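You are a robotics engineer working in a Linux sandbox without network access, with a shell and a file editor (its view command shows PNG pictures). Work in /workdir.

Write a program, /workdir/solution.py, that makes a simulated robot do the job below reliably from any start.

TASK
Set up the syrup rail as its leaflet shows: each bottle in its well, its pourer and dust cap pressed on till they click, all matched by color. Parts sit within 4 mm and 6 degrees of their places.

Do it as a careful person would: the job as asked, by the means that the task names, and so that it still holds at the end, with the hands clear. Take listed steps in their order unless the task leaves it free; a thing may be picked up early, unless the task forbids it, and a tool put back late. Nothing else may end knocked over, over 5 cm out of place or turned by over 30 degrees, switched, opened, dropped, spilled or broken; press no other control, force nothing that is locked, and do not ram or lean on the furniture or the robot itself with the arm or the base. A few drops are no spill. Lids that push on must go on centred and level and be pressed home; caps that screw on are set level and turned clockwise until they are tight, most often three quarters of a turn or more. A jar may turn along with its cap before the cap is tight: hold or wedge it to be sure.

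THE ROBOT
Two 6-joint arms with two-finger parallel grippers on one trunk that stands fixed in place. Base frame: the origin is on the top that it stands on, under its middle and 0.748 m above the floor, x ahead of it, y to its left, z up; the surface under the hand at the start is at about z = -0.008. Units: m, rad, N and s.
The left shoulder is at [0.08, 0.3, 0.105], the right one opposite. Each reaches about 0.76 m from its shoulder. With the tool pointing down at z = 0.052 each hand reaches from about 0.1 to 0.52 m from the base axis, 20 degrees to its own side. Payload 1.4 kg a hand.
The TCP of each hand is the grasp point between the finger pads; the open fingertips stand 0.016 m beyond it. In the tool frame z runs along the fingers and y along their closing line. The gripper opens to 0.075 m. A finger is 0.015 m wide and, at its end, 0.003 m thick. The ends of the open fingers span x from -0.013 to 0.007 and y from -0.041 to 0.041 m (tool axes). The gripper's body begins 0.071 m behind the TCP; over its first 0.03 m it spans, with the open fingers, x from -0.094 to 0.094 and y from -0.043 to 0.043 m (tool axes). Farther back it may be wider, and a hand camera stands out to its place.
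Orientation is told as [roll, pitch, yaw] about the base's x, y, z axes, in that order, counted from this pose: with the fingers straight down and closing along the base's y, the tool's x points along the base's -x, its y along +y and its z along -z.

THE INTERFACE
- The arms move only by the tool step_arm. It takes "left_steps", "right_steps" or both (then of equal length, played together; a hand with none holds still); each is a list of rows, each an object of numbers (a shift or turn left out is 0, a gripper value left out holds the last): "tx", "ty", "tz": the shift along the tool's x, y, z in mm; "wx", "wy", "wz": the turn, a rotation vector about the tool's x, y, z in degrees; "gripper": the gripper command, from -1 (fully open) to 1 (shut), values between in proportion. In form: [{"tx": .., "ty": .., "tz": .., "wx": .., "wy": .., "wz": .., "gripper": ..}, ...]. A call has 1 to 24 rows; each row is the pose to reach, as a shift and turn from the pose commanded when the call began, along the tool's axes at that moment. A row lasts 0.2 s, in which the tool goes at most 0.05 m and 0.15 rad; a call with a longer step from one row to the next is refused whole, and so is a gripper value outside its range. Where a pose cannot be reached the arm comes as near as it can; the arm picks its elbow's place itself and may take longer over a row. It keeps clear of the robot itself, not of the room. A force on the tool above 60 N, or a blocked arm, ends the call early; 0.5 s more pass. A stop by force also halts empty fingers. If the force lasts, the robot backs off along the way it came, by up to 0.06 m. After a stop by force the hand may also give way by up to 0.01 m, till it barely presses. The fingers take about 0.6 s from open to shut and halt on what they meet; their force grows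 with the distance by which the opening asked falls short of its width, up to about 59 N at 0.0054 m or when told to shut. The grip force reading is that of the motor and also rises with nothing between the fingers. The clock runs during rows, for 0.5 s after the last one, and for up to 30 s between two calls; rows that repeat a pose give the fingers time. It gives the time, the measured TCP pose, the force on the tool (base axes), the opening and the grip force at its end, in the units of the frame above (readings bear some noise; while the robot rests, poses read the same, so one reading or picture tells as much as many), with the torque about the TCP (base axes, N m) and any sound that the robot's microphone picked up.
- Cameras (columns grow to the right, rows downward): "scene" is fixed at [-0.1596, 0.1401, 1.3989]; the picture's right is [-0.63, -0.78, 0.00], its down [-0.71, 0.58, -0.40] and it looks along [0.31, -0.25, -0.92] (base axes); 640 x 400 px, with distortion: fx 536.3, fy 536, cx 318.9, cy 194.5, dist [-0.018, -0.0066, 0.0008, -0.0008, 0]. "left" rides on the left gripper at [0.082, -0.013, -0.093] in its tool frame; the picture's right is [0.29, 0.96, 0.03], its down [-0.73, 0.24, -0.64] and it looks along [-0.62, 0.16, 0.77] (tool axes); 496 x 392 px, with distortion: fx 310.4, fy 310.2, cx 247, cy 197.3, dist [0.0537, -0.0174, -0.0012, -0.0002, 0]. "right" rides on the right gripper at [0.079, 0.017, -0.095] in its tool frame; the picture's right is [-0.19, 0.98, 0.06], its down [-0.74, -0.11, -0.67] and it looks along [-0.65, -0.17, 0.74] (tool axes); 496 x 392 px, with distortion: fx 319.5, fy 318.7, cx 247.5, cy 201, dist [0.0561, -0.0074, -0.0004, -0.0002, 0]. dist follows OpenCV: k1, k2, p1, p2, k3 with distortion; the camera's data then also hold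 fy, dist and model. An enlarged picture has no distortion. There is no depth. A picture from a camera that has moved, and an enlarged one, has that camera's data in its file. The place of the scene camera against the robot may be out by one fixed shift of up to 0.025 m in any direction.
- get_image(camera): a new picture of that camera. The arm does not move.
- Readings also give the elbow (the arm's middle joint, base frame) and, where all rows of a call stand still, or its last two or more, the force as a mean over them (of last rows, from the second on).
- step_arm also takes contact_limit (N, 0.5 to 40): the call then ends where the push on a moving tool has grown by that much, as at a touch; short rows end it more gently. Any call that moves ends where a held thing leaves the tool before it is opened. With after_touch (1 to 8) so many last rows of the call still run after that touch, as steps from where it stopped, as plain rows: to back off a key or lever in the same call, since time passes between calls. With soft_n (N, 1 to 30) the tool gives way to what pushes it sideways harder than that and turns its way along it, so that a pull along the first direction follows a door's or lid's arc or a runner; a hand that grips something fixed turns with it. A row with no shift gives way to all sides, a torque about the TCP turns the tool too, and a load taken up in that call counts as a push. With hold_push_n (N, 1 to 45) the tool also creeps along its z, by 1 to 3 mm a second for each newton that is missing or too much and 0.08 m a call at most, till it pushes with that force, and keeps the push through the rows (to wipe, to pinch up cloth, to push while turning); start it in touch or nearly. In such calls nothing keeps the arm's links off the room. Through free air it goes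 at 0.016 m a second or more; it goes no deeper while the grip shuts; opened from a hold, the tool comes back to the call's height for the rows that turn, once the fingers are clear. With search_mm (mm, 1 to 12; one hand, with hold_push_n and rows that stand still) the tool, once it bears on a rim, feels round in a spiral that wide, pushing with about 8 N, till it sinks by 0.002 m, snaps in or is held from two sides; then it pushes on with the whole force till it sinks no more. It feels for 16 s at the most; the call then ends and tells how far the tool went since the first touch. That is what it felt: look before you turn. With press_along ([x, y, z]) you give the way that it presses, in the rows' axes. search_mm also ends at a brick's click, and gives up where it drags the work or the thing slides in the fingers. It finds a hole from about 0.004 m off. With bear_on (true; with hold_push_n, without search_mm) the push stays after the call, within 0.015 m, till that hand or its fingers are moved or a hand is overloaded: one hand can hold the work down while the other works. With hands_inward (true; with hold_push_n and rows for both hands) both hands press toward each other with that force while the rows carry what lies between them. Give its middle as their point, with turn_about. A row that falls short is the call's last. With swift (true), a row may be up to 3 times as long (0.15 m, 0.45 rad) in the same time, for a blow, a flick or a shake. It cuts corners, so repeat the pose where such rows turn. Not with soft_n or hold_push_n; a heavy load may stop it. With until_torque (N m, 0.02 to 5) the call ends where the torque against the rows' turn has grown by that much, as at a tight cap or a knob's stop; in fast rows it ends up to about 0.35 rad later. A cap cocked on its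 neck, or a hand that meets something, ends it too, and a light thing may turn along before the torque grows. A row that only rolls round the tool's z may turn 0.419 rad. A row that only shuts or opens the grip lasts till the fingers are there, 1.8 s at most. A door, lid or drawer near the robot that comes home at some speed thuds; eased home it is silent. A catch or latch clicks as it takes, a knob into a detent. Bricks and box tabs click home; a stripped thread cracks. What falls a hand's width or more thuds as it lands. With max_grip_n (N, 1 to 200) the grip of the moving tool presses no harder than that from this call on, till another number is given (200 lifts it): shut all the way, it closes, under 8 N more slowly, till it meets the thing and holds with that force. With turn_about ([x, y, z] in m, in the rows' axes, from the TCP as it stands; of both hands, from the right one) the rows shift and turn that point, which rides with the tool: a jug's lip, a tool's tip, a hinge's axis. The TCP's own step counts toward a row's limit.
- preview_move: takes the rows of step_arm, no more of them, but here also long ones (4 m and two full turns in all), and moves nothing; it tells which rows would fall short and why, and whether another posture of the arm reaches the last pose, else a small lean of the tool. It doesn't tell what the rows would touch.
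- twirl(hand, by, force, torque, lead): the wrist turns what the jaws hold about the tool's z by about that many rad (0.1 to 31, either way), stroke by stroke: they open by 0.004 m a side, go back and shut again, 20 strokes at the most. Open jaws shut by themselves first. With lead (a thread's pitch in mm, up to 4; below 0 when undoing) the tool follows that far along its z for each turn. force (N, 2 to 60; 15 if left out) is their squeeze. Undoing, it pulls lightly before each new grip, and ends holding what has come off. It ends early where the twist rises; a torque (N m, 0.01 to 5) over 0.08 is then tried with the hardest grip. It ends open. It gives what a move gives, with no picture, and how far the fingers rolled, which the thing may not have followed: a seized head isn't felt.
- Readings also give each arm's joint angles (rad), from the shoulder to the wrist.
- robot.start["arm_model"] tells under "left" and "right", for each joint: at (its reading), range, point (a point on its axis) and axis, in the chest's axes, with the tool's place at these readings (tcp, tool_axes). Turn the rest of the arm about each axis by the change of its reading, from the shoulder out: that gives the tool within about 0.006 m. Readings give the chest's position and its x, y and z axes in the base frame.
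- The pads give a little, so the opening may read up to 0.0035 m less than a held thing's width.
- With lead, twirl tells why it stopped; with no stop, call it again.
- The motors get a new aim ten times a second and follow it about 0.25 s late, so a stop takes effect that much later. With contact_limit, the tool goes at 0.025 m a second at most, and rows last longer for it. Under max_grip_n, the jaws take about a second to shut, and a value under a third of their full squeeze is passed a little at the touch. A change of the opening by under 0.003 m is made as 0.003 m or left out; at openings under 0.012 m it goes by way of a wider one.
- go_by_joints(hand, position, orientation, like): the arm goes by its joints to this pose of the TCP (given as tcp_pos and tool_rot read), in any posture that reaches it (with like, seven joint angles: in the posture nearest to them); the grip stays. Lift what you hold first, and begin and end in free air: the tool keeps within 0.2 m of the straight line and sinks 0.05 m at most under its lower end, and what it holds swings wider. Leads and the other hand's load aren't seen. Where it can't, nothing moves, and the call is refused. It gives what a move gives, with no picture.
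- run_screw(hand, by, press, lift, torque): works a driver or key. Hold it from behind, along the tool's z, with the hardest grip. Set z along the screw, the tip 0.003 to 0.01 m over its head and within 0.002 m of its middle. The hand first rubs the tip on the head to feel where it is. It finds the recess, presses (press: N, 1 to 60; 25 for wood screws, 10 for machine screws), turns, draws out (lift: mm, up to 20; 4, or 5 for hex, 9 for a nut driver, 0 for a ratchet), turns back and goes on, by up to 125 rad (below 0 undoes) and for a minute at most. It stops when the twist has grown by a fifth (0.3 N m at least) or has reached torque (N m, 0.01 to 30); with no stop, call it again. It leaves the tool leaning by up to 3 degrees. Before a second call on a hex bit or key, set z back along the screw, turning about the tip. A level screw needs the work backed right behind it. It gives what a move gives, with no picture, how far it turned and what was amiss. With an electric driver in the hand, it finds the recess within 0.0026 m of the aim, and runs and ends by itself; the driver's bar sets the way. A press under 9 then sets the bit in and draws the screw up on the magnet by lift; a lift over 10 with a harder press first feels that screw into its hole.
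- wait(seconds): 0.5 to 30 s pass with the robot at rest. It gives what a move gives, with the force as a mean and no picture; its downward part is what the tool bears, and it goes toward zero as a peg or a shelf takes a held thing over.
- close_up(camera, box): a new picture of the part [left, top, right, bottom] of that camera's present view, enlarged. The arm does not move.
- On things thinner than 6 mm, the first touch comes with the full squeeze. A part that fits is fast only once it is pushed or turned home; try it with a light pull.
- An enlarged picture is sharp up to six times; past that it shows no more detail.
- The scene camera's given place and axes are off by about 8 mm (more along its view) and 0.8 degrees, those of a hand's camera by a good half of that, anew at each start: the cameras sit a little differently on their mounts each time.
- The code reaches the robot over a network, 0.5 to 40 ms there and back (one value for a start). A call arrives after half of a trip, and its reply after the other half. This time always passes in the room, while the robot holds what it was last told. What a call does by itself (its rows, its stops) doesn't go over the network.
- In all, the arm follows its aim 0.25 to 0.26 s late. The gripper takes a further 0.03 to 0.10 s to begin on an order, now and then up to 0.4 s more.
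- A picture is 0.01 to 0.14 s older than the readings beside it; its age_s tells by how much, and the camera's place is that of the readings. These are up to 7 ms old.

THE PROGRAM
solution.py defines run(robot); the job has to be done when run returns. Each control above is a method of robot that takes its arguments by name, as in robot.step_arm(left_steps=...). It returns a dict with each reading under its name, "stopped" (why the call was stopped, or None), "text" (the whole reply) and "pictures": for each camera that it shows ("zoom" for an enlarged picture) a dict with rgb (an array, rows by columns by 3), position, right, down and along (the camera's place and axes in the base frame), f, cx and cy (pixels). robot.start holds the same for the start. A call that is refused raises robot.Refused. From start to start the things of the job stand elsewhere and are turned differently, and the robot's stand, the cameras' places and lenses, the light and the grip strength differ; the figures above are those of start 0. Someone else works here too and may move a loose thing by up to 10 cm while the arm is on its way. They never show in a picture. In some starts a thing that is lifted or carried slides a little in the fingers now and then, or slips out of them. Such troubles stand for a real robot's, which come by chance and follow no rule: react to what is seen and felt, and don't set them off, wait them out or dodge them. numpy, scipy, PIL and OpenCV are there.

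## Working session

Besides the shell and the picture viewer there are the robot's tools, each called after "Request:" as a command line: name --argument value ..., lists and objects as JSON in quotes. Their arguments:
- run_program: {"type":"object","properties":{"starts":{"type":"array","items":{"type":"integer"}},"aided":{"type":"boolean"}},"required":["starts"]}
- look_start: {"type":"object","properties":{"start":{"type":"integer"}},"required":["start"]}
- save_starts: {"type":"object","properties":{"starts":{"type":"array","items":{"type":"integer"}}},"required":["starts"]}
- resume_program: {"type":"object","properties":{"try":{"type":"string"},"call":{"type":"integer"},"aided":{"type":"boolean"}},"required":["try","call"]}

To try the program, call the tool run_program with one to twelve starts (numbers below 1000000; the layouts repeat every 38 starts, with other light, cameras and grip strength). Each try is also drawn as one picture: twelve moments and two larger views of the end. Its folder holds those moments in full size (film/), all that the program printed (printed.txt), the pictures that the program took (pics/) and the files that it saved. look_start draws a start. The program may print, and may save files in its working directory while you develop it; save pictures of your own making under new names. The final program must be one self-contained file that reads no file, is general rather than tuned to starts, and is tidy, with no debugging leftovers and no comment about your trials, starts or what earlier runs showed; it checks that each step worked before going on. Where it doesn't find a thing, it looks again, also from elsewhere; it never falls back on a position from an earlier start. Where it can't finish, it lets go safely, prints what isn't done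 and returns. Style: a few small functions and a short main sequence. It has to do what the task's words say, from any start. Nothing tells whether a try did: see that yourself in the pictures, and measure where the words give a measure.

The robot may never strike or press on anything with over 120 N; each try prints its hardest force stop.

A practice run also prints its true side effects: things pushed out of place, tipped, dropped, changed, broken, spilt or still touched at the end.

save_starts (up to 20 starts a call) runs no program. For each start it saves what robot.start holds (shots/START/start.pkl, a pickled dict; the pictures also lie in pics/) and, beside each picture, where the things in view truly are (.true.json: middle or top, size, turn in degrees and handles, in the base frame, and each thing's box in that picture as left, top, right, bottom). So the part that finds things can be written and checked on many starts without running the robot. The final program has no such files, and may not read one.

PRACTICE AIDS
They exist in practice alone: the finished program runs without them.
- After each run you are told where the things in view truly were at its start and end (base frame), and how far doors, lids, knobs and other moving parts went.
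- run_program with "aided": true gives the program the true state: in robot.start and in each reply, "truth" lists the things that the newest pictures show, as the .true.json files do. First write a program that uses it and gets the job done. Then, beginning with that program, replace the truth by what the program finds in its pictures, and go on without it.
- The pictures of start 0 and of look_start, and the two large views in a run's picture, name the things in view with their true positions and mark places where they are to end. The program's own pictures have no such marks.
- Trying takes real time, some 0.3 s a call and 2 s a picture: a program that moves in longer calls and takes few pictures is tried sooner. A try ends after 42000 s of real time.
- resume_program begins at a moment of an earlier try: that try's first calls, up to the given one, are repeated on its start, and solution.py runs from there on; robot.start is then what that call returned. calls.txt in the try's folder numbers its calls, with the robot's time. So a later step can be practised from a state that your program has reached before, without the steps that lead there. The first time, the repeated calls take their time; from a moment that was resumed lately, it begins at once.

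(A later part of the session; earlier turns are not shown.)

View /workdir/tmp/end044.png

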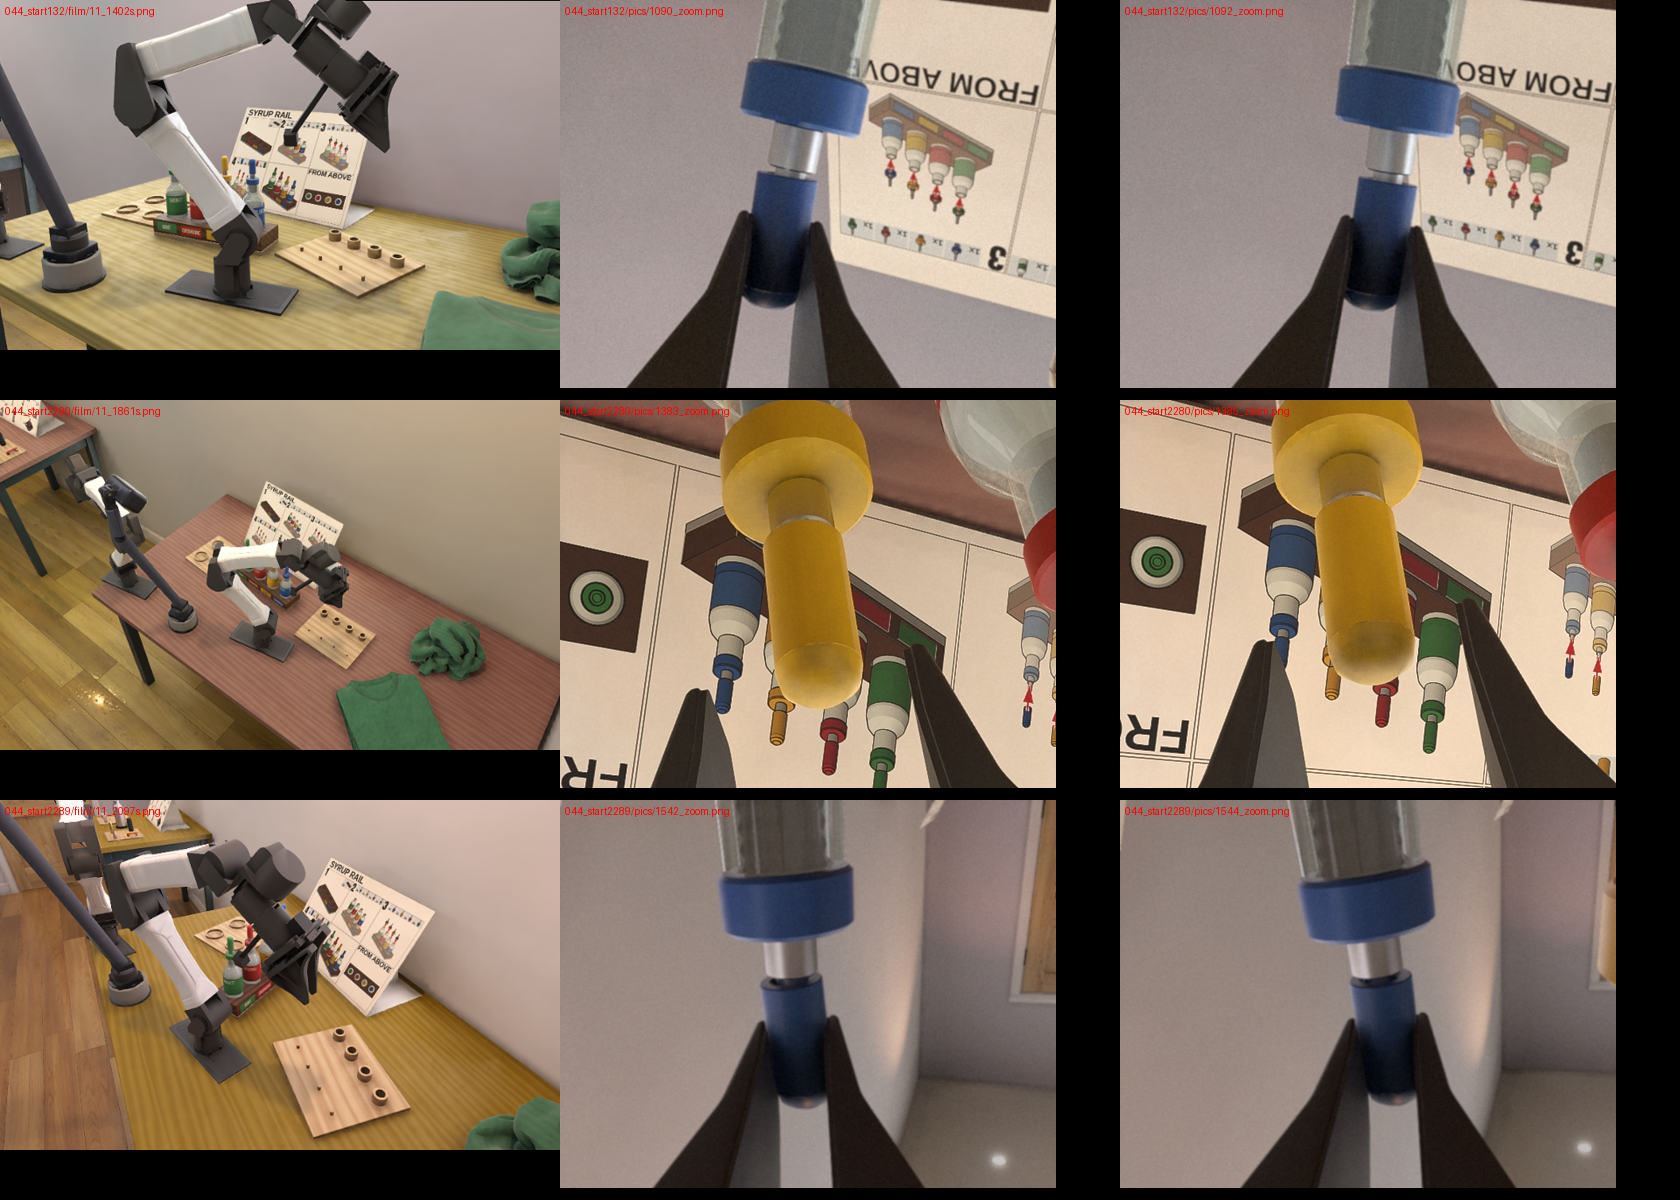

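```bash
cd /workdir && python - <<'E'
import glob
from PIL import Image, ImageDraw
ims=[]
for k,box in ((132,(120,120,380,320)),(2280,(200,110,400,270)),(2289,(200,80,440,270))):
    fs=sorted(glob.glob(f'runs/044_start{k}/film/*'))
    for f in fs[9:12]:
        t=Image.open(f).convert('RGB'); sc=t.width/640; t=t.crop([int(b*sc) for b in box]).resize((520,400),Image.LANCZOS); ImageDraw.Draw(t).text((5,5),f[5:],fill='red'); ims.append(t)
M=Image.new('RGB',(520*3,400*3))
for i,t in enumerate(ims): M.paste(t,(520*(i%3),400*(i//3)))
M.save('tmp/end044b.png')
E
grep -n "^def \|^class \|^# ---" solution.py | awk -F: '{printf "%s:%s  ", $1, $2}' | sed 's/([^)]*)//g; s/-\{5,\}//g' | fold -w 200; echo; sed -n '/^def stand_clear/,$p' solution.py
```

```text
19:#  the arms' geometry  32:def unit  37:def pose  43:def chain  66:def inverse  88:def jacobian  94:def read_joints  98:#  solids and clearance  100:class Trouble  104:class Barred  108:class Lost  
112:class Moved  116:def twist  122:def shifted  126:def carry  131:def frame)  138:def flat  142:class Solid  157:class Hull  173:def rod  182:def hand_balls  195:def hand_blocks  203:#  pictures  20
5:class Picture  227:def camera_pose  231:def sample  236:#  one arm  244:def between  249:def weight_torques  259:class Arm  549:def strain  555:#  shapes, and fitting them to pictures  561:def lathe
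,))  594:def tint  604:def likeness  612:class Body  697:def in_sight)  707:def sight_mask  714:def profiles)  734:def edges)  745:def slide)  756:def fit, others=, play=0.0015)  787:def locate, other
s=)  793:#  calibration on the leaflet's print  800:def print_features  812:def common_points  824:def match_prints  839:def fingertips  860:def calibrate  904:#  recognising the parts  912:def blobs 
 927:def resemblance  942:def recognise  976:def sightings  1011:def find_parts)  1030:#  recognising the rail and the board  1036:def from_above  1042:def find_row  1074:def label_patch  1080:def rea
d_labels  1093:def find_heaps  1108:def clutter  1120:#  the room as far as it is known  1128:class Room  1199:def tour  1213:def raise_arms  1219:def stand_clear  1226:def leaflet_views  1236:def lea
flet_block  1248:def learn_arms  1263:def sweep  1285:def flank_views  1298:def loose_parts  1310:def find_rail  1334:def survey  1362:#  choosing grips  1386:def opening  1390:def back_off  1394:def 
grips  1403:def reach  1421:def headroom  1426:def options  1440:def best_move  1452:def resting_places  1477:def plan  1496:def firmest  1507:def plan_press  1515:def choose  1528:def placing  1534:#
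  looking closely  1536:def two_views  1546:def inspect  1570:def refit_neighbours  1586:def as_far  1593:def see_held  1608:#  taking a part and setting it down  1613:def nudge  1627:def see_shift  1
636:def hover  1660:def withdraw  1666:def close_in  1678:def grasp  1702:def lift  1712:def let_go  1718:def set_down  1729:def bringing  1734:def put_aside  1748:#  seating a part  1756:def see_rail
  1772:def see_below  1781:def aim  1792:def push  1798:def press  1809:def shove  1817:def press_home  1833:def beside_spout  1845:def enter  1863:def seat_part  1884:#  the job  1886:def press_again
  1894:def advance  1913:def install  1936:def run  
def stand_clear(room):
    """Swing both hands out to the sides."""
    room.work_with(None)
    for arm in room.arms.values():
        arm.go(PARK - [0.7, 0, 0, 0, 0, 0])


def leaflet_views(arm, sheet, count):
    """Pictures of the leaflet from postures that differ as much as they can."""
    q, ways, _ = map(np.concatenate, zip(*(arm.viewpoints(sheet[None, :3, 3], 0.22, 0.55) for _ in range(3))))
    q = q[np.argsort(-unit(ways) @ sheet[:3, 2])[:max(count, (unit(ways) @ sheet[:3, 2] > 0.6).sum())]]
    chosen = [0]
    while len(chosen) < count:
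        chosen.append(np.argmax(np.linalg.norm((q[:, None] - q[chosen]) * [1, 1, 1, 1, 1, 0.5], axis=-1).min(1)))
    return tour(arm, q[chosen])


def leaflet_block(printed):
    """The space that the leaflet takes, from spots of its print; its outer end, which is seen least, also by its proportions."""
    normal = np.linalg.svd(printed - printed.mean(0), full_matrices=False)[2][2]
    stand = frame(printed.mean(0), UP, normal * np.sign(normal[0]))
    low, high = np.percentile(carry(np.linalg.inv(stand), printed), [0.2, 99.8], axis=0)
    foot, top, lean = -stand[2, 3] - 0.01, high[2] + 0.018, np.tan(np.arcsin(abs(normal[2])))
    ends = np.array([low[1] - 0.016, high[1] + 0.016])
    ends[int(stand[1, 3] > 0)] += np.sign(stand[1, 3]) * max(LEAFLET_ASPECT * (top - foot) - np.ptp(ends), 0)
    outline = ((foot * lean, foot), (top * lean, top), (top * lean + 0.035, foot))
    return Hull(carry(stand, np.array([[x, y, z] for y in ends for x, z in outline])))


def learn_arms(room):
    """Find the leaflet, calibrate both arms on its print, and note the space that it takes."""
    sheet_at = lambda y: frame([0.54, y, 0.12], [-np.cos(LEAFLET_LEAN), 0, np.sin(LEAFLET_LEAN)], [0, -1, 0])
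    pictures = [p for arm in room.arms.values() for p in leaflet_views(arm, sheet_at(0.12 * SIDE[arm.name]), 3)]
    for count in (13, 8, 8):
        features = [print_features(p, sheet_at(0.15 * SIDE[p.hand])) for p in pictures]
        places = np.concatenate([[[0, 0, 0.1]]] + [f[2] for f in features if f])
        sheet = sheet_at(np.median(places[(places[:, 2] > 0.04) & (places[:, 2] < 0.26), 1]))
        pictures += [p for arm in room.arms.values() for p in leaflet_views(arm, sheet, count)]
        with contextlib.suppress(Trouble):
            room.leaflet = leaflet_block(calibrate(pictures, sheet, room.arms))
            return
    raise Trouble("the arms could not be calibrated on the leaflet")


def sweep(room):
    """Pictures that show each place within reach a few times."""
    room.work_with(None)
    pictures = []
    cells = GROUND[::20, ::20].reshape(-1, 3) + (room.table + 0.02) * UP
    for arm in room.arms.values():
        arm.set_grip(0.075)
        reach = np.linalg.norm(cells - [0.06, 0.3 * SIDE[arm.name], 0], axis=1)
        own = cells[(cells[:, 1] * SIDE[arm.name] > -0.1) & (cells[:, 0] > -0.02) & (reach > 0.09) & (reach < 0.6)]
        q = np.concatenate([arm.viewpoints(cell[None], 0.3, 0.45)[0][:40] for cell in RANDOM.permutation(own)[:12]])
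        eyes = (chain(arm.name, q)[0] @ arm.mount)[:, None, :3, 3]
        shown = arm.sees(q, own) & arm.sees(q, own + 0.06 * UP) & np.array([~room.leaflet.hides(eye[0], own) for eye in eyes])
        shown &= (np.linalg.norm(eyes - own, axis=-1) < 0.55) & (unit(eyes - own)[..., 2] > 0.55)
        need, chosen = np.ones(len(own)), []
        for _ in range(10):
            chosen.append(np.argmax(shown @ need))
            need[shown[chosen[-1]]] *= 0.35
            shown[np.linalg.norm(eyes[:, 0] - eyes[chosen[-1], 0], axis=1) < 0.04] = False
        pictures += tour(arm, q[chosen])
    return [picture.without(room.leaflet) for picture in pictures]


def flank_views(room):
    """Pictures of both flanks of the rail, as square as the cameras can get."""
    rail, pictures = room.things["rail"], []
    for arm in room.arms.values():
        postures = []
        for side in (-1, 1):
            points = np.array([rail.point(0.03, x / 1000, 0.045 * side) for x, _ in WELLS])
            q, ways, share = arm.viewpoints(points, 0.25, 0.45, skip=("unknown", "rail"))
            postures.append(q[np.argmax(share * np.minimum(unit(ways) @ rail.T[:3, 1] * side, 0.6))])
        pictures += tour(arm, postures)
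    return pictures


def loose_parts(room, pictures, colour):
    """The parts of one colour that the pictures show outside the rail."""
    rail = room.things["rail"]
    pictures = [picture.without(room.rail_block()) for picture in pictures]
    placed, parts = [room.seat(kind, colour) for kind in BAND if (kind, colour) in room.placed], []
    for kinds in (["bottle"], ["pourer", "cap"]):
        kinds = [kind for kind in kinds if (kind, colour) not in room.placed]
        doubted = [part for part in room.doubted if part.colour == colour and part.kind in kinds]
        parts += find_parts(pictures, kinds, colour, room.table, rail.size, placed + parts + doubted)
    return parts


def find_rail(room, pictures):
    """Note the rail and the order of its colours; later on it is known by the bottles that stand in it, too."""
    known = room.things.get("rail")
    rail, score = find_row("rail", pictures, room.table, known.size if known else 1.0)
    bottles = [bottle for kind, colour in room.placed if kind == "bottle"
               for bottle in find_parts(pictures, [kind], colour, room.table, known.size) if bottle.upright]
    if len(bottles) < 2 and score < 0.3 - 0.1 * len(bottles):
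        raise Trouble("the rail was not found")
    if not known:
        room.put(rail)
        room.table = rail.T[2, 3]
        room.order = read_labels(rail, pictures) or read_labels(rail, pictures + flank_views(room))
        if not room.order:
            del room.things["rail"]
            raise Trouble("the rail's labels could not be read")
    elif bottles:
        x = np.array([WELLS[room.order.index(bottle.colour)][0] for bottle in bottles]) * known.size / 1000
        feet = np.array([bottle.point(0.064) for bottle in bottles]) * [1, 1, 0] + known.T[2, 3] * UP
        along = unit((x - x.mean()) @ feet if len(x) > 1 else rail.T[:3, 0] * x[0] * ((feet[0] - rail.T[:3, 3]) @ rail.T[:3, 0]))
        room.put(known.at(frame(feet.mean(0) - x.mean() * along, UP, along)))
    else:
        room.put(known.at(frame(rail.T[:3, 3], UP, rail.T[:3, 0] * (rail.T[:3, 0] @ known.T[:3, 0]))))


def survey(room):
    """Look the table over, again if anything is missing, and note the rail, the board, the loose parts and the cloth."""
    room.surveyed, room.placed, pictures = False, set(room.done), []
    for sweeps_left in (2, 1, 0):
        pictures += sweep(room)
        try:
            find_rail(room, pictures)
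        except Trouble:
            if sweeps_left:
                continue
            raise
        parts = [part for colour in COLOURS for part in loose_parts(room, pictures, colour)]
        room.doubted = []
        loose = {(part.kind, part.colour) for part in parts}
        if len(loose | room.entered) == len(BAND) * len(COLOURS):
            break
    room.placed = room.entered - loose
    rail = room.things["rail"]
    board, score = find_row("board", pictures, rail.T[2, 3], rail.size)
    room.things, room.table = {}, rail.T[2, 3]
    for thing in [rail] + [board] * int(score > 0.2) + parts:
        room.put(thing)
    room.heaps = find_heaps(pictures, room.table, [t for t in room.things.values() if t.colour == "green"])
    room.bare, room.surveyed = clutter(pictures, room.table), True
    spots = [thing.T[:2, 3] for thing in room.things.values()] + [(0.06, -0.3), (0.06, 0.3)]
    room.worktop = room.worktop or Hull([[x, y, z] for x, y in spots for z in (-1, 1)])


# ---------------------------------------------------------------- choosing grips

# Where the pads take a part: height on it, its width there, depth of its axis behind the fingertips, how bad that is,
# whether it will do for seating the part, the room beside each open finger, and the angle by which closing turns the part.
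PLAY = 0.006
Hold = namedtuple("Hold", "height width depth cost seats play slant", defaults=(True, PLAY, 0.0))
HOLDS = {"bottle": [Hold(0.076, 0.048, 0.017, 0.0), Hold(0.084, 0.048, 0.010, 0.6), Hold(0.060, 0.048, 0.014, 0.4),
                    Hold(0.125, 0.025, 0.008, 2.0), Hold(0.025, 0.048, 0.012, 2.0, False)],
         "pourer": [Hold(0.0285, 0.028, 0.009, 0.0), Hold(0.0270, 0.028, 0.005, 1.2), Hold(0.035, 0.028, 0.009, 1.0),
                    Hold(0.054, 0.0066, 0.005, 1.0, False), Hold(0.008, 0.017, 0.004, 1.0, False)],
         "cap": [Hold(0.018, 0.0144, 0.0055, 0.0), Hold(0.018, 0.0144, 0.004, 1.0), Hold(0.018, 0.0144, 0.0045, 1.5, True, 0.003),
                 Hold(0.008, 0.0144, 0.004, 1.5, False)]}
SLANTED = {kind: [hold._replace(cost=hold.cost + 4, seats=False, slant=slant) for hold in holds for slant in (-0.5, 0.5)
                  if hold.width < 0.026 and hold.play == PLAY] for kind, holds in HOLDS.items()}
STAND_OFF = {"bottle": 0.06, "pourer": 0.045, "cap": 0.035}
# A ring of the board is as wide as the collar of the pourer in it, so the fingertips keep above this height.
ABOVE_RING = 0.0218
# Angles between the fingers and the part's way down; above 0 the hand's camera is on the part's lower side.
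TILTS = np.radians(np.arange(-130, 141, 5))
TURNS = twist(np.outer(np.radians(np.arange(0, 360, 10)), [0, 0, 0, 0, 0, 1]))
HARDEST = 52.0
Move = namedtuple("Move", "cost arm hold start end goal")


def opening(part, hold):
    return (hold.width * part.size + 0.012 * abs(hold.slant)) / np.cos(hold.slant) + 2 * hold.play


def back_off(T, by):
    return shifted(T, -by * T[..., :3, 2])


def grips(part, hold):
    """The part's pose in the tool's frame for each tilt, and whether it then stays clear of the palm and the camera."""
    down = np.c_[np.sin(TILTS), 0 * TILTS, np.cos(TILTS)]
    pad = np.array([0.001, 0, 0.016]) - hold.depth * np.array([0.38, 0, 0.92])
    poses = flat(0, 0, 0, hold.slant) @ frame(pad + hold.height * part.size * down, -down, [0, 1, 0])
    balls = hand_balls(opening(part, hold), frame([0.08, 0, -0.094], [-0.64, 0, 0.76]))
    return poses, np.array([min((s.distance(balls[:, :3]) - balls[:, 3]).min() for s in part.at(T).solids()) > 0.004 for T in poses])


def reach(arm, part, held, fits, width, lift):
    """For each pose in the hand, the cost and the tool's pose of the best way to close in on a part and to lift it."""
    T = frame(part.T[:3, 3], part.T[:3, 2], [0.01, 0, 1]) @ TURNS @ np.linalg.inv(held)[:, None]
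    back = -STAND_OFF[part.kind] * T[..., :3, 2]
    q, margin = arm.solve(shifted(T, np.stack([0 * back, 0.4 * back, back, 0 * back + lift * UP])))
    margin = margin.min(0)
    good = fits[:, None] & (margin > (0.0 if arm.held else 0.04)) & (np.ptp(q, axis=0).max(-1) < 0.7) & (np.abs(T[..., 2, 1]) < 0.55)
    gaps = np.full(q.shape[:3], -1.0)
    if good.any():
        gaps[:, good] = [arm.clearance(one[good], width, skip=(part.name,)) for one in q]
        # No other loose part may come between the fingers.
        gaps[0, good] = np.minimum(gaps[0, good], arm.clearance(q[0, good], 0.0, skip=(part.name, *arm.room.settled())))
    cost = (((0.007 - gaps.min(0)) / 0.003).clip(0) ** 2 + ((0.02 - gaps[2:].min(0)) / 0.012).clip(0) ** 2 - 15 * gaps.min(0).clip(0, 0.02)
            + ((0.2 - margin) / 0.12).clip(0) ** 2 + strain(q).max(0) + (T[..., 2, 1] / 0.3) ** 2 + 0.3)
    cost[gaps.min(0) < -0.005] = np.inf
    return cost.min(1), T[np.arange(len(held)), cost.argmin(1)]


def headroom(part, seated):
    """How far above its place a part is carried."""
    return (MOUTH[part.kind] - SEAT[part.kind]) * part.size + 0.018 if seated else 0.04


def options(room, part, holds, seated=False):
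    """`reach` for each hold and arm, the nearer arm first; at the seat, the tilt has to suit aiming and pressing."""
    suits = ((TILTS - 0.25) / 1.2) ** 2 if part.kind == "bottle" else np.where(TILTS > 0.3, np.abs((TILTS - 0.75) / 0.55) ** 3, np.inf)
    found = {}
    for arm, hold in itertools.product(sorted(room.arms.values(), key=lambda arm: -SIDE[arm.name] * part.T[1, 3]), holds):
        held, fits = grips(part, hold)
        if part.kind == "pourer" and part.upright and not seated:
            tips = carry(np.linalg.inv(held), np.array([[x, 0, FINGER[0, 0]] for x in FINGER[0, 1:3]]))
            fits &= tips[..., 2].min(1) > ABOVE_RING * part.size
        cost, T = reach(arm, part, held, fits & (hold.seats or not seated), opening(part, hold), headroom(part, seated))
        found[arm, hold] = cost + (suits if seated else 0), T
< truncated lines 232-405 >
...pourer": 200, "cap": 30}


def nudge(arm, T, within=0.0007):
    """Glide to a pose, and again while the readings tell that the tool is a little off; gives how far off it stays."""
    drag = arm.drag.copy()
    for _ in range(3):
        arm.glide(T)
        off = np.linalg.norm(arm.T[:3, 3] - T[:3, 3])
        if not within < off < 0.008:
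            break
    if off > 0.003:
        # What held the tool back was not the joints' friction.
        arm.drag = drag
    return off


def see_shift(arm, part):
    """A part shifted along the table to where the hand's camera sees it now, or None."""
    height = BAND[part.kind][0]
    picture = arm.look(part.point(height), 0.09)
    found, score = recognise(part.kind, part.colour, part.size, part.point(height), [picture])
    ray, moved = found.point(height) - picture.T[:3, 3], found.point(height) - part.point(height)
    return part.at(shifted(part.T, moved - ray * moved[2] / ray[2])) if score > 0.1 else None


def hover(room, arm, part, grip, stand_off):
    """Bring the open fingers before a part, following it if it has shifted; gives it as seen from there, unless the rail hides it."""
    length = BAND[part.kind][2]
    for reach in (0.008, 0.013, 0.013):
        arm.glide(back_off(part.T @ grip, stand_off))
        picture = arm.look(part.point(length / 2), 0.55 * length + 0.006 + reach).without(room.rail_block())
        if in_sight(picture, part.span(0, length)).mean() < 0.3:
            return part
        found, score = locate(part, [picture], reach, (0.03, 0.03, 0))
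        if score > 0.16:
            return found
        if part.name in room.settled():
            raise Lost(f"the {part.name} is not in its seat")
        part = see_shift(arm, part)
        if not part:
            break
        room.put(part)
        q, margin = arm.solve(back_off(part.T @ grip, np.array([[stand_off], [0]])))
        way = np.r_[np.linspace(arm.q, q[0], 10), np.linspace(*q, 5)]
        if margin.min() < 0.04 or arm.clearance(way, skip=(part.name,)).min() < -0.002:
            raise Moved(f"the {part.name} has moved away")
    raise Trouble(f"the {found.name} is not under the hand")


def withdraw(arm, part):
    """Open the fingers a little and draw them off a part."""
    arm.set_grip(arm.width + 2 * PLAY + 0.002)
    arm.glide(back_off(arm.T, STAND_OFF[part.kind]), 0.04, free=False)


def close_in(arm, part, hold, T):
    """Bring the open fingers round a part; tells whether they got near enough to close on it."""
    try:
        if nudge(arm, T, 0.0015) < 0.003:
            return True
        # A finger may have landed on something beside the part.
        arm.set_grip(opening(part, hold._replace(play=0.002)))
        return nudge(arm, T, 0.0015) < 0.009
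    except Trouble:
        return np.linalg.norm(arm.T[:3, 3] - T[:3, 3]) < 0.4 * hold.depth


def grasp(room, move, part):
    """Close in on a part by sight and grip it."""
    arm, grip, stand_off = move.arm, np.linalg.inv(part.T) @ move.start, STAND_OFF[part.kind]
    arm.go(arm.solve(back_off(move.start, stand_off))[0])
    arm.clicked = False
    arm.feel_friction()
    for share in (0.9, 0.55):
        part = hover(room, arm, part, grip, share * stand_off)
    near = close_in(arm, part, move.hold, part.T @ grip)
    if near:
        arm.set_grip(0, max_grip_n=200 if part.name in room.settled() else SQUEEZE[part.kind])
    if not near or abs(arm.width - move.hold.width * part.size) > 0.0042:
        arm.set_grip(opening(part, move.hold))
        arm.glide(back_off(arm.T, stand_off), free=False)
        arm.shunned.append(arm.solve(move.start)[0])
        raise Trouble(f"the fingers missed the {part.name}")
    held = np.linalg.inv(arm.T) @ part.T
    # Fingers that were held back by the table and yet caught the part have it nearer than it looked.
    short = (held @ grip)[:3, 3]
    place = held[:3, 3] - short + short.clip(-0.0025, 0.0025)
    arm.held = room.things.pop(part.name).at(frame(place * [1, 0, 1], held[:3, 2] * [1, 0, 1], [0, 1, 0]))
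    arm.trail = []


def lift(arm):
    """Raise a part that was just gripped: straight up if it stands, else also away from what is near."""
    aside = 0.0 if arm.load.upright else 0.015
    ways = np.r_[[0.04 * UP], 0.04 * UP + aside * TURNS[::4, :3, 0]]
    q, margin = arm.solve(shifted(arm.T, np.r_[0.3 * ways, ways]))
    merit = np.minimum(arm.clearance(q), np.minimum(margin, 0.008)).reshape(2, -1).sum(0)
    arm.glide(shifted(arm.T, ways[np.argmax(merit + 0.003 * (np.arange(len(ways)) == 0))]), free=False)
    see_held(arm)


def let_go(room, arm):
    part, arm.held = arm.load, None
    room.put(part)
    withdraw(arm, part)


def set_down(room, arm, T):
    """Lower the held part to a pose of the tool and on until it rests, and let go."""
    arm.go(arm.solve(shifted(T, 0.035 * UP))[0])
    arm.feel_friction()
    for height in np.arange(0.004, -0.02, -0.005):
        arm.glide(shifted(T, height * UP), free=False)
        if arm.T[2, 3] - T[2, 3] - height > 0.0035:
            break
    let_go(room, arm)


def bringing(arm, goal, like):
    """The tool's pose, turned as nearly as can be like another, that has the held part at a goal."""
    return frame(goal.T[:3, 3], goal.T[:3, 2], like[:3, :3] @ arm.held.T[:3, 0]) @ np.linalg.inv(arm.held.T)


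def put_aside(room, arm, taken):
    """After a trouble, set the held part down on bare table, or else where it was taken; note if it has fallen."""
    for _ in range(4):
        with contextlib.suppress(Trouble):
            arm.rest(1.0)
            if not arm.held or arm.width < 0.003:
                break
            arm.glide(shifted(arm.T, 0.01 * UP), free=False)
            places = [(*placing(arm, laid, False), tight) for laid, tight in resting_places(room, arm.held, [arm], 16)]
            set_down(room, arm, min(places + [(4.0, taken, 0.0)], key=lambda place: place[0] + place[2])[1])
    if arm.held:
        arm.held, room.surveyed = None, False


# ---------------------------------------------------------------- seating a part

BELOW = {"pourer": "bottle", "cap": "pourer"}
# Shifts in mm, away from the camera and across its view, at which an opening is felt for.
# A cap gets only the small ones, since it could pass beside the spout.
TRIES = [(0, 0), (2.5, 0), (-2.5, 0), (0, 2), (0, -2), (5, 0), (-5, 0), (3, -2.5), (-3, 2.5), (3, 2.5), (-3, -2.5), (7.5, 0), (-7.5, 0)]


def see_rail(room, arm, seat, around):
    """Look from two sides at what is to take the held part, and note where the rail is now."""
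    rail, pictures = room.things["rail"], []
    below = room.seat(BELOW[seat.kind], seat.colour) if seat.kind in BELOW else rail
    heights = {"bottle": (0.03, 0.045), "pourer": (-0.055, 0.03), "cap": (-0.035, 0.035)}[seat.kind]
    for q in two_views(arm, seat, heights, 0.19, ("rail", f"{seat.colour} bottle", below.name), around):
        arm.go(q)
        arm.rest(0.8)
        pictures.append(arm.look(seat.point(np.mean(heights)), 0.08).without(arm.load))
    others = [thing for thing in (room.seat(*part) for part in room.placed) if thing.colour != seat.colour]
    found, score = locate(below, pictures, 0.014, (0, 0, 0.03), others)
    if score < 0.14:
        raise Lost("the rail is not where it was")
    (room.put if below is rail else room.follow)(found)


def see_below(room, arm, reach):
    """The part that is to take the held one, as it is seen past that, and how well it fits."""
    below = room.seat(BELOW[arm.held.kind], arm.held.colour)
    picture = arm.look(room.seat(arm.held.kind, arm.held.colour).point(0.005), 0.045).without(arm.load)
    found, score = locate(below, [picture], reach)
    found = as_far(found, below, picture, BAND[below.kind][2])
    return found, score


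def aim(room, arm, like):
    """The tool's pose that has the held part home, from a look at it and at the part that is to take it."""
    see_held(arm)
    if arm.held.kind in BELOW:
        found, score = see_below(room, arm, 0.006)
        if score < 0.1:
            raise Lost(f"the {found.name} is not under the {arm.held.kind}")
        room.follow(found)
    return bringing(arm, room.seat(arm.held.kind, arm.held.colour), like)


def push(arm, q, forces):
    """Bear on the held part with a force (base axes) for each row, by aiming the soft joints beyond their posture."""
    give = jacobian(arm.name, q, (chain(arm.name, q)[0] @ arm.held.T)[:3, 3]) / STIFFNESS
    arm.play(np.tile(q, (len(forces), 1)), arm.drag.mean(0) + forces @ give)


def press(arm, forces, sway):
    """Push the held part straight down, harder by steps and with a sideways sway, until it clicks."""
    q, before = arm.q, 0.0
    with contextlib.suppress(Trouble):
        for force in itertools.takewhile(lambda _: not arm.clicked, forces):
            rise = np.linspace(-before * UP, -force * UP, 2 + int((force - before) / 3))
            push(arm, q, np.r_[rise, sway * TURNS[:35:7, :3, 0] - force * UP, rise[-1:]])
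            before = force
        push(arm, arm.q, np.linspace(-before * UP, -0.5 * UP, 7))


def shove(arm, forces):
    """Brief pushes, which may be harder than the arm can keep up, until the held part clicks."""
    q = arm.q
    for force in itertools.takewhile(lambda _: not arm.clicked, forces):
        with contextlib.suppress(Trouble):
            push(arm, q, -force * np.outer([0.1, 0.2, 0.45, 0.75, 1, 1, 0.7, 0.35, 0.1, 0.05, 0.01], UP))


def press_home(room, arm, by_all_means):
    """Press the held part on until it clicks, and let go; a bottle just stands in its well."""
    part, limit = (arm.held.kind, arm.held.colour), firmest(arm, arm.T)
    room.placed.add(part)
    room.entered.add(part)
    try:
        if part[0] in BELOW:
            press(arm, np.r_[np.arange(9, limit - 1, 4), limit], 1.5)
            shove(arm, np.arange(limit + 4, min(1.9 * limit, HARDEST + 4), 4) if by_all_means else [])
        let_go(room, arm)
    finally:
        room.put(room.seat(*part))
        if arm.clicked or part[0] not in BELOW:
            room.done.add(part)


def beside_spout(room, arm):
    """Whether a cap went down beside the spout: on it, it stays in line with the pourer when drawn to either side."""
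    q, across, offsets = arm.q, arm.T[:3, 1], []
    for side in (-1, 1):
        push(arm, q, np.outer([1, 2, 2, 2], side * across))
        pourer, score = see_below(room, arm, 0.012)
        cap, eye = arm.load.point(0), (arm.T @ arm.mount)[:3, 3]
        offsets.append((score > 0.1) * abs((pourer.point(0.03) - cap) @ unit(np.cross(cap - eye, UP))))
    push(arm, q, np.tile(-2.0 * UP, (3, 1)))
    return max(offsets) > 0.0025


def enter(room, arm, home, depth):
    """Lower the held part into its opening, trying round about where it lands on the rim; tells whether it went in."""
    toward = frame(UP, UP, home[:3, 2] - home[:3, 0])[:3, :2] / 1000
    for offset in TRIES[:5 if arm.held.kind == "cap" else None]:
        nudge(arm, shifted(home, toward @ offset + (depth + 0.005) * UP))
        arm.glide(shifted(home, toward @ offset + (depth - 0.016) * UP), free=False)
        if arm.T[2, 3] - home[2, 3] > depth - 0.007:
            press(arm, [3.0], 2.5)
        if arm.T[2, 3] - home[2, 3] < depth - 0.007:
            arm.glide(shifted(arm.T, (home[2, 3] - arm.T[2, 3] - 0.004) * UP), free=False)
            press(arm, [4.0], 1.5)
            down = -0.0075 < arm.T[2, 3] - home[2, 3] < 0.009
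            if arm.clicked or down and not (arm.held.kind == "cap" and beside_spout(room, arm)):
                return True
        arm.glide(shifted(arm.T, (home[2, 3] - arm.T[2, 3] + depth + 0.008) * UP), free=False)
    return False


def seat_part(room, arm):
    """Bring the held part over its seat, put it in and press it home."""
    part = arm.held.kind, arm.held.colour
    depth = (MOUTH[part[0]] - SEAT[part[0]]) * arm.held.size
    cost, like = placing(arm, room.seat(*part), True)
    if cost > 15:
        raise Trouble(f"the {arm.held.name} is held askew")
    over = lambda: arm.solve(shifted(bringing(arm, room.seat(*part), like), (depth + 0.016) * UP))[0]
    for _ in range(2):
        see_rail(room, arm, room.seat(*part), over())
        arm.go(over())
        arm.feel_friction()
        arm.glide(shifted(aim(room, arm, like), (depth + 0.007) * UP))
        if enter(room, arm, aim(room, arm, like), depth):
            break
    else:
        arm.shunned.append(arm.solve(like)[0])
        raise Trouble(f"the {arm.held.name} does not go in")
    press_home(room, arm, by_all_means=False)


# ---------------------------------------------------------------- the job

def press_again(room, part):
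    """Grip a part that is in its seat but has not clicked from farther above, and press it harder."""
    move = choose(room, plan_press, part)
    grasp(room, move, part)
    press_home(room, move.arm, by_all_means=True)
    move.arm.shunned.append(move.arm.solve(move.start)[0])


def advance(room, part):
    """Make the next move of a loose part."""
    arm = plan(room, part).arm
    room.work_with(arm)
    part = inspect(room, arm, part.name)
    move = choose(room, plan, part)
    grasp(room, move, part)
    taken = move.arm.T
    try:
        lift(move.arm)
        if move.goal:
            set_down(room, move.arm, bringing(move.arm, move.goal, move.end))
        else:
            seat_part(room, move.arm)
    except Trouble:
        put_aside(room, move.arm, taken)
        raise


def install(room, kind):
    """Seat all four parts of a kind, each time trying the one that has given the least trouble."""
    troubles, shunned = {colour: 0.0 for colour in COLOURS if kind not in BELOW or (BELOW[kind], colour) in room.placed}, {}
    while troubles:
        colour = min(troubles, key=lambda c: int(troubles[c]))
        name = f"{colour} {kind}"
        for arm in room.arms.values():
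            arm.shunned = shunned.setdefault((arm, colour), [])
        try:
            room.reset_commands()
            if not room.surveyed or name not in room.things:
                survey(room)
            if name not in room.things:
                raise Trouble(f"the {name} was not found")
            (press_again if (kind, colour) in room.placed else advance)(room, room.things[name])
            troubles[colour] += 0.3
        except Trouble as trouble:
            room.surveyed &= not isinstance(trouble, Lost)
            troubles[colour] += 0.15 if isinstance(trouble, Moved) else 1
        if (kind, colour) in room.done or troubles[colour] > 8:
            del troubles[colour]


def run(robot):
    room = Room(robot)
    try:
        raise_arms(room)
        learn_arms(room)
        for kind in BAND:
            install(room, kind)
        stand_clear(room)
    except (Trouble, robot.Refused) as trouble:
        print("Not finished:", trouble)
    for kind, colour in itertools.product(BAND, COLOURS):
        if (kind, colour) not in room.done:
            print(f"Not finished: the {colour} {kind} is not home.")
```

View /workdir/tmp/end044b.png

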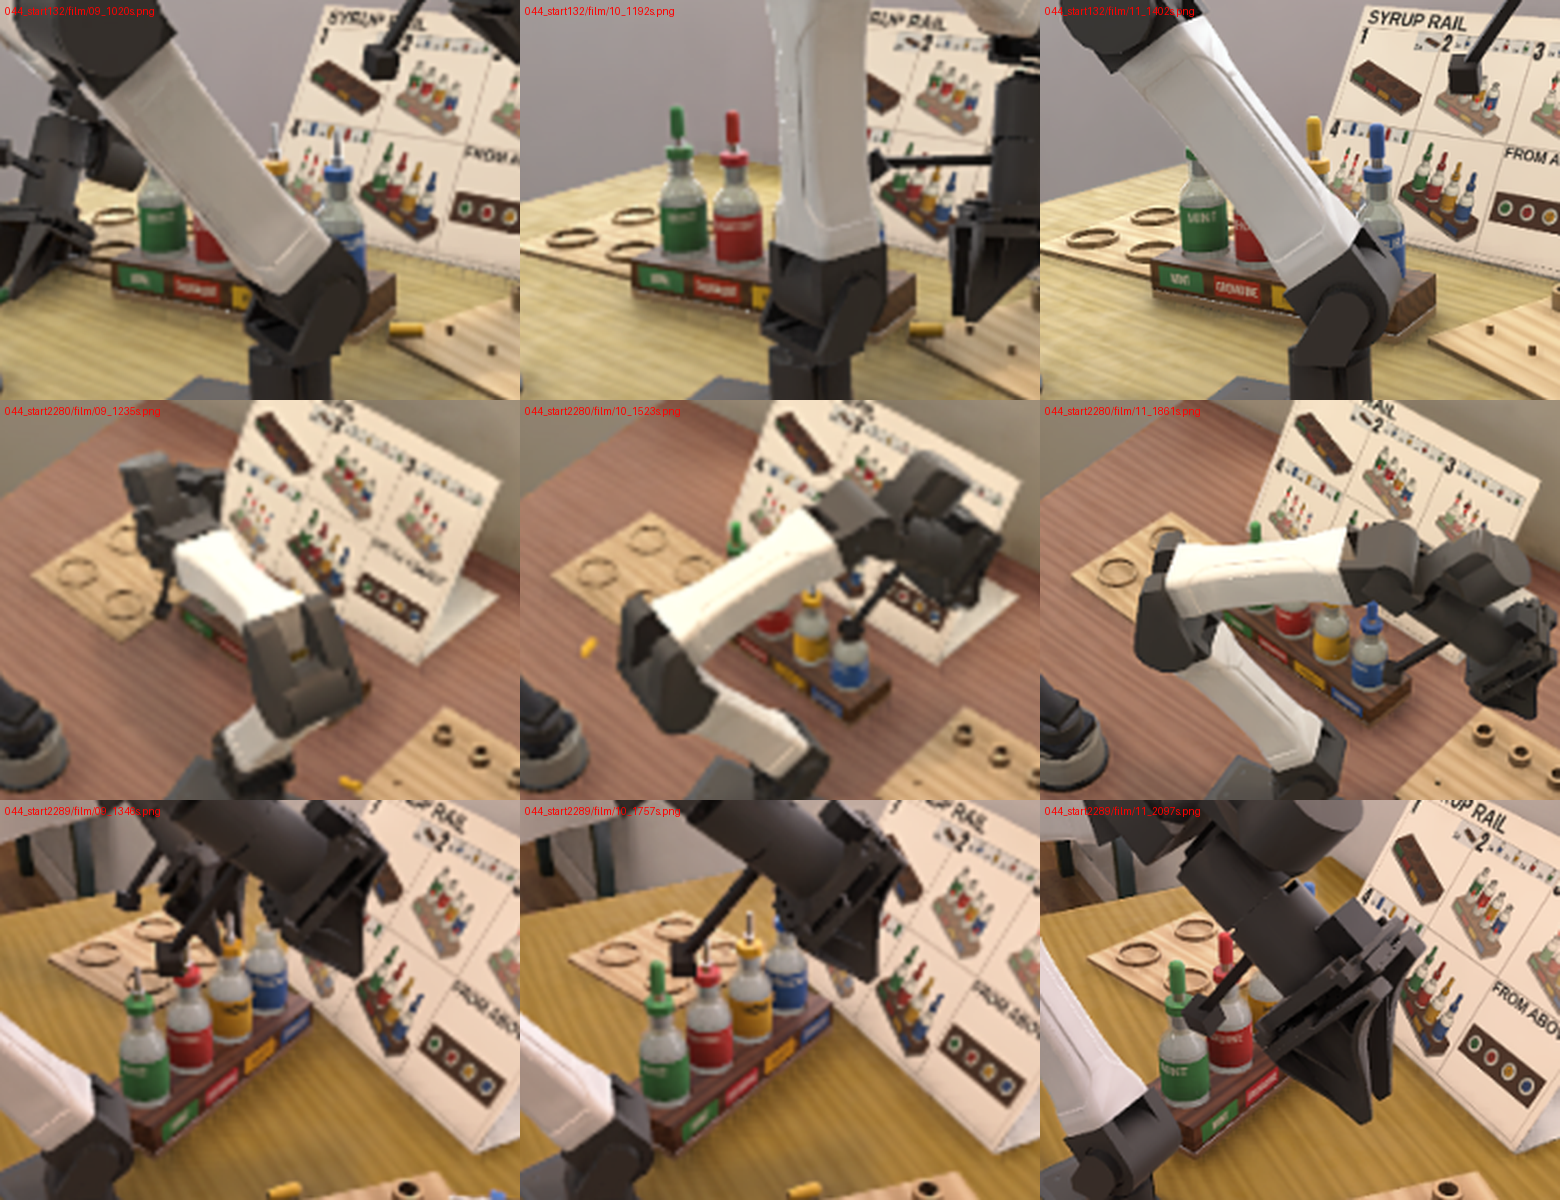

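```bash
cd /workdir; python - <<'E'
import glob
from PIL import Image, ImageDraw
ims=[]
for k,sl in ((2280,slice(-10,-2)),(2289,slice(-10,-2))):
    ps=sorted(glob.glob(f'runs/044_start{k}/pics/*.png'), key=lambda p:int(p.split('/')[-1].split('_')[0]))
    for f in ps[sl]:
        t=Image.open(f).convert('RGB'); t.thumbnail((380,300)); ImageDraw.Draw(t).text((5,5),f[5:],fill='red'); ims.append(t)
M=Image.new('RGB',(380*4,300*4))
for i,t in enumerate(ims): M.paste(t,(380*(i%4),300*(i//4)))
M.save('tmp/end044c.png')
E
```

```text
(no output)
```

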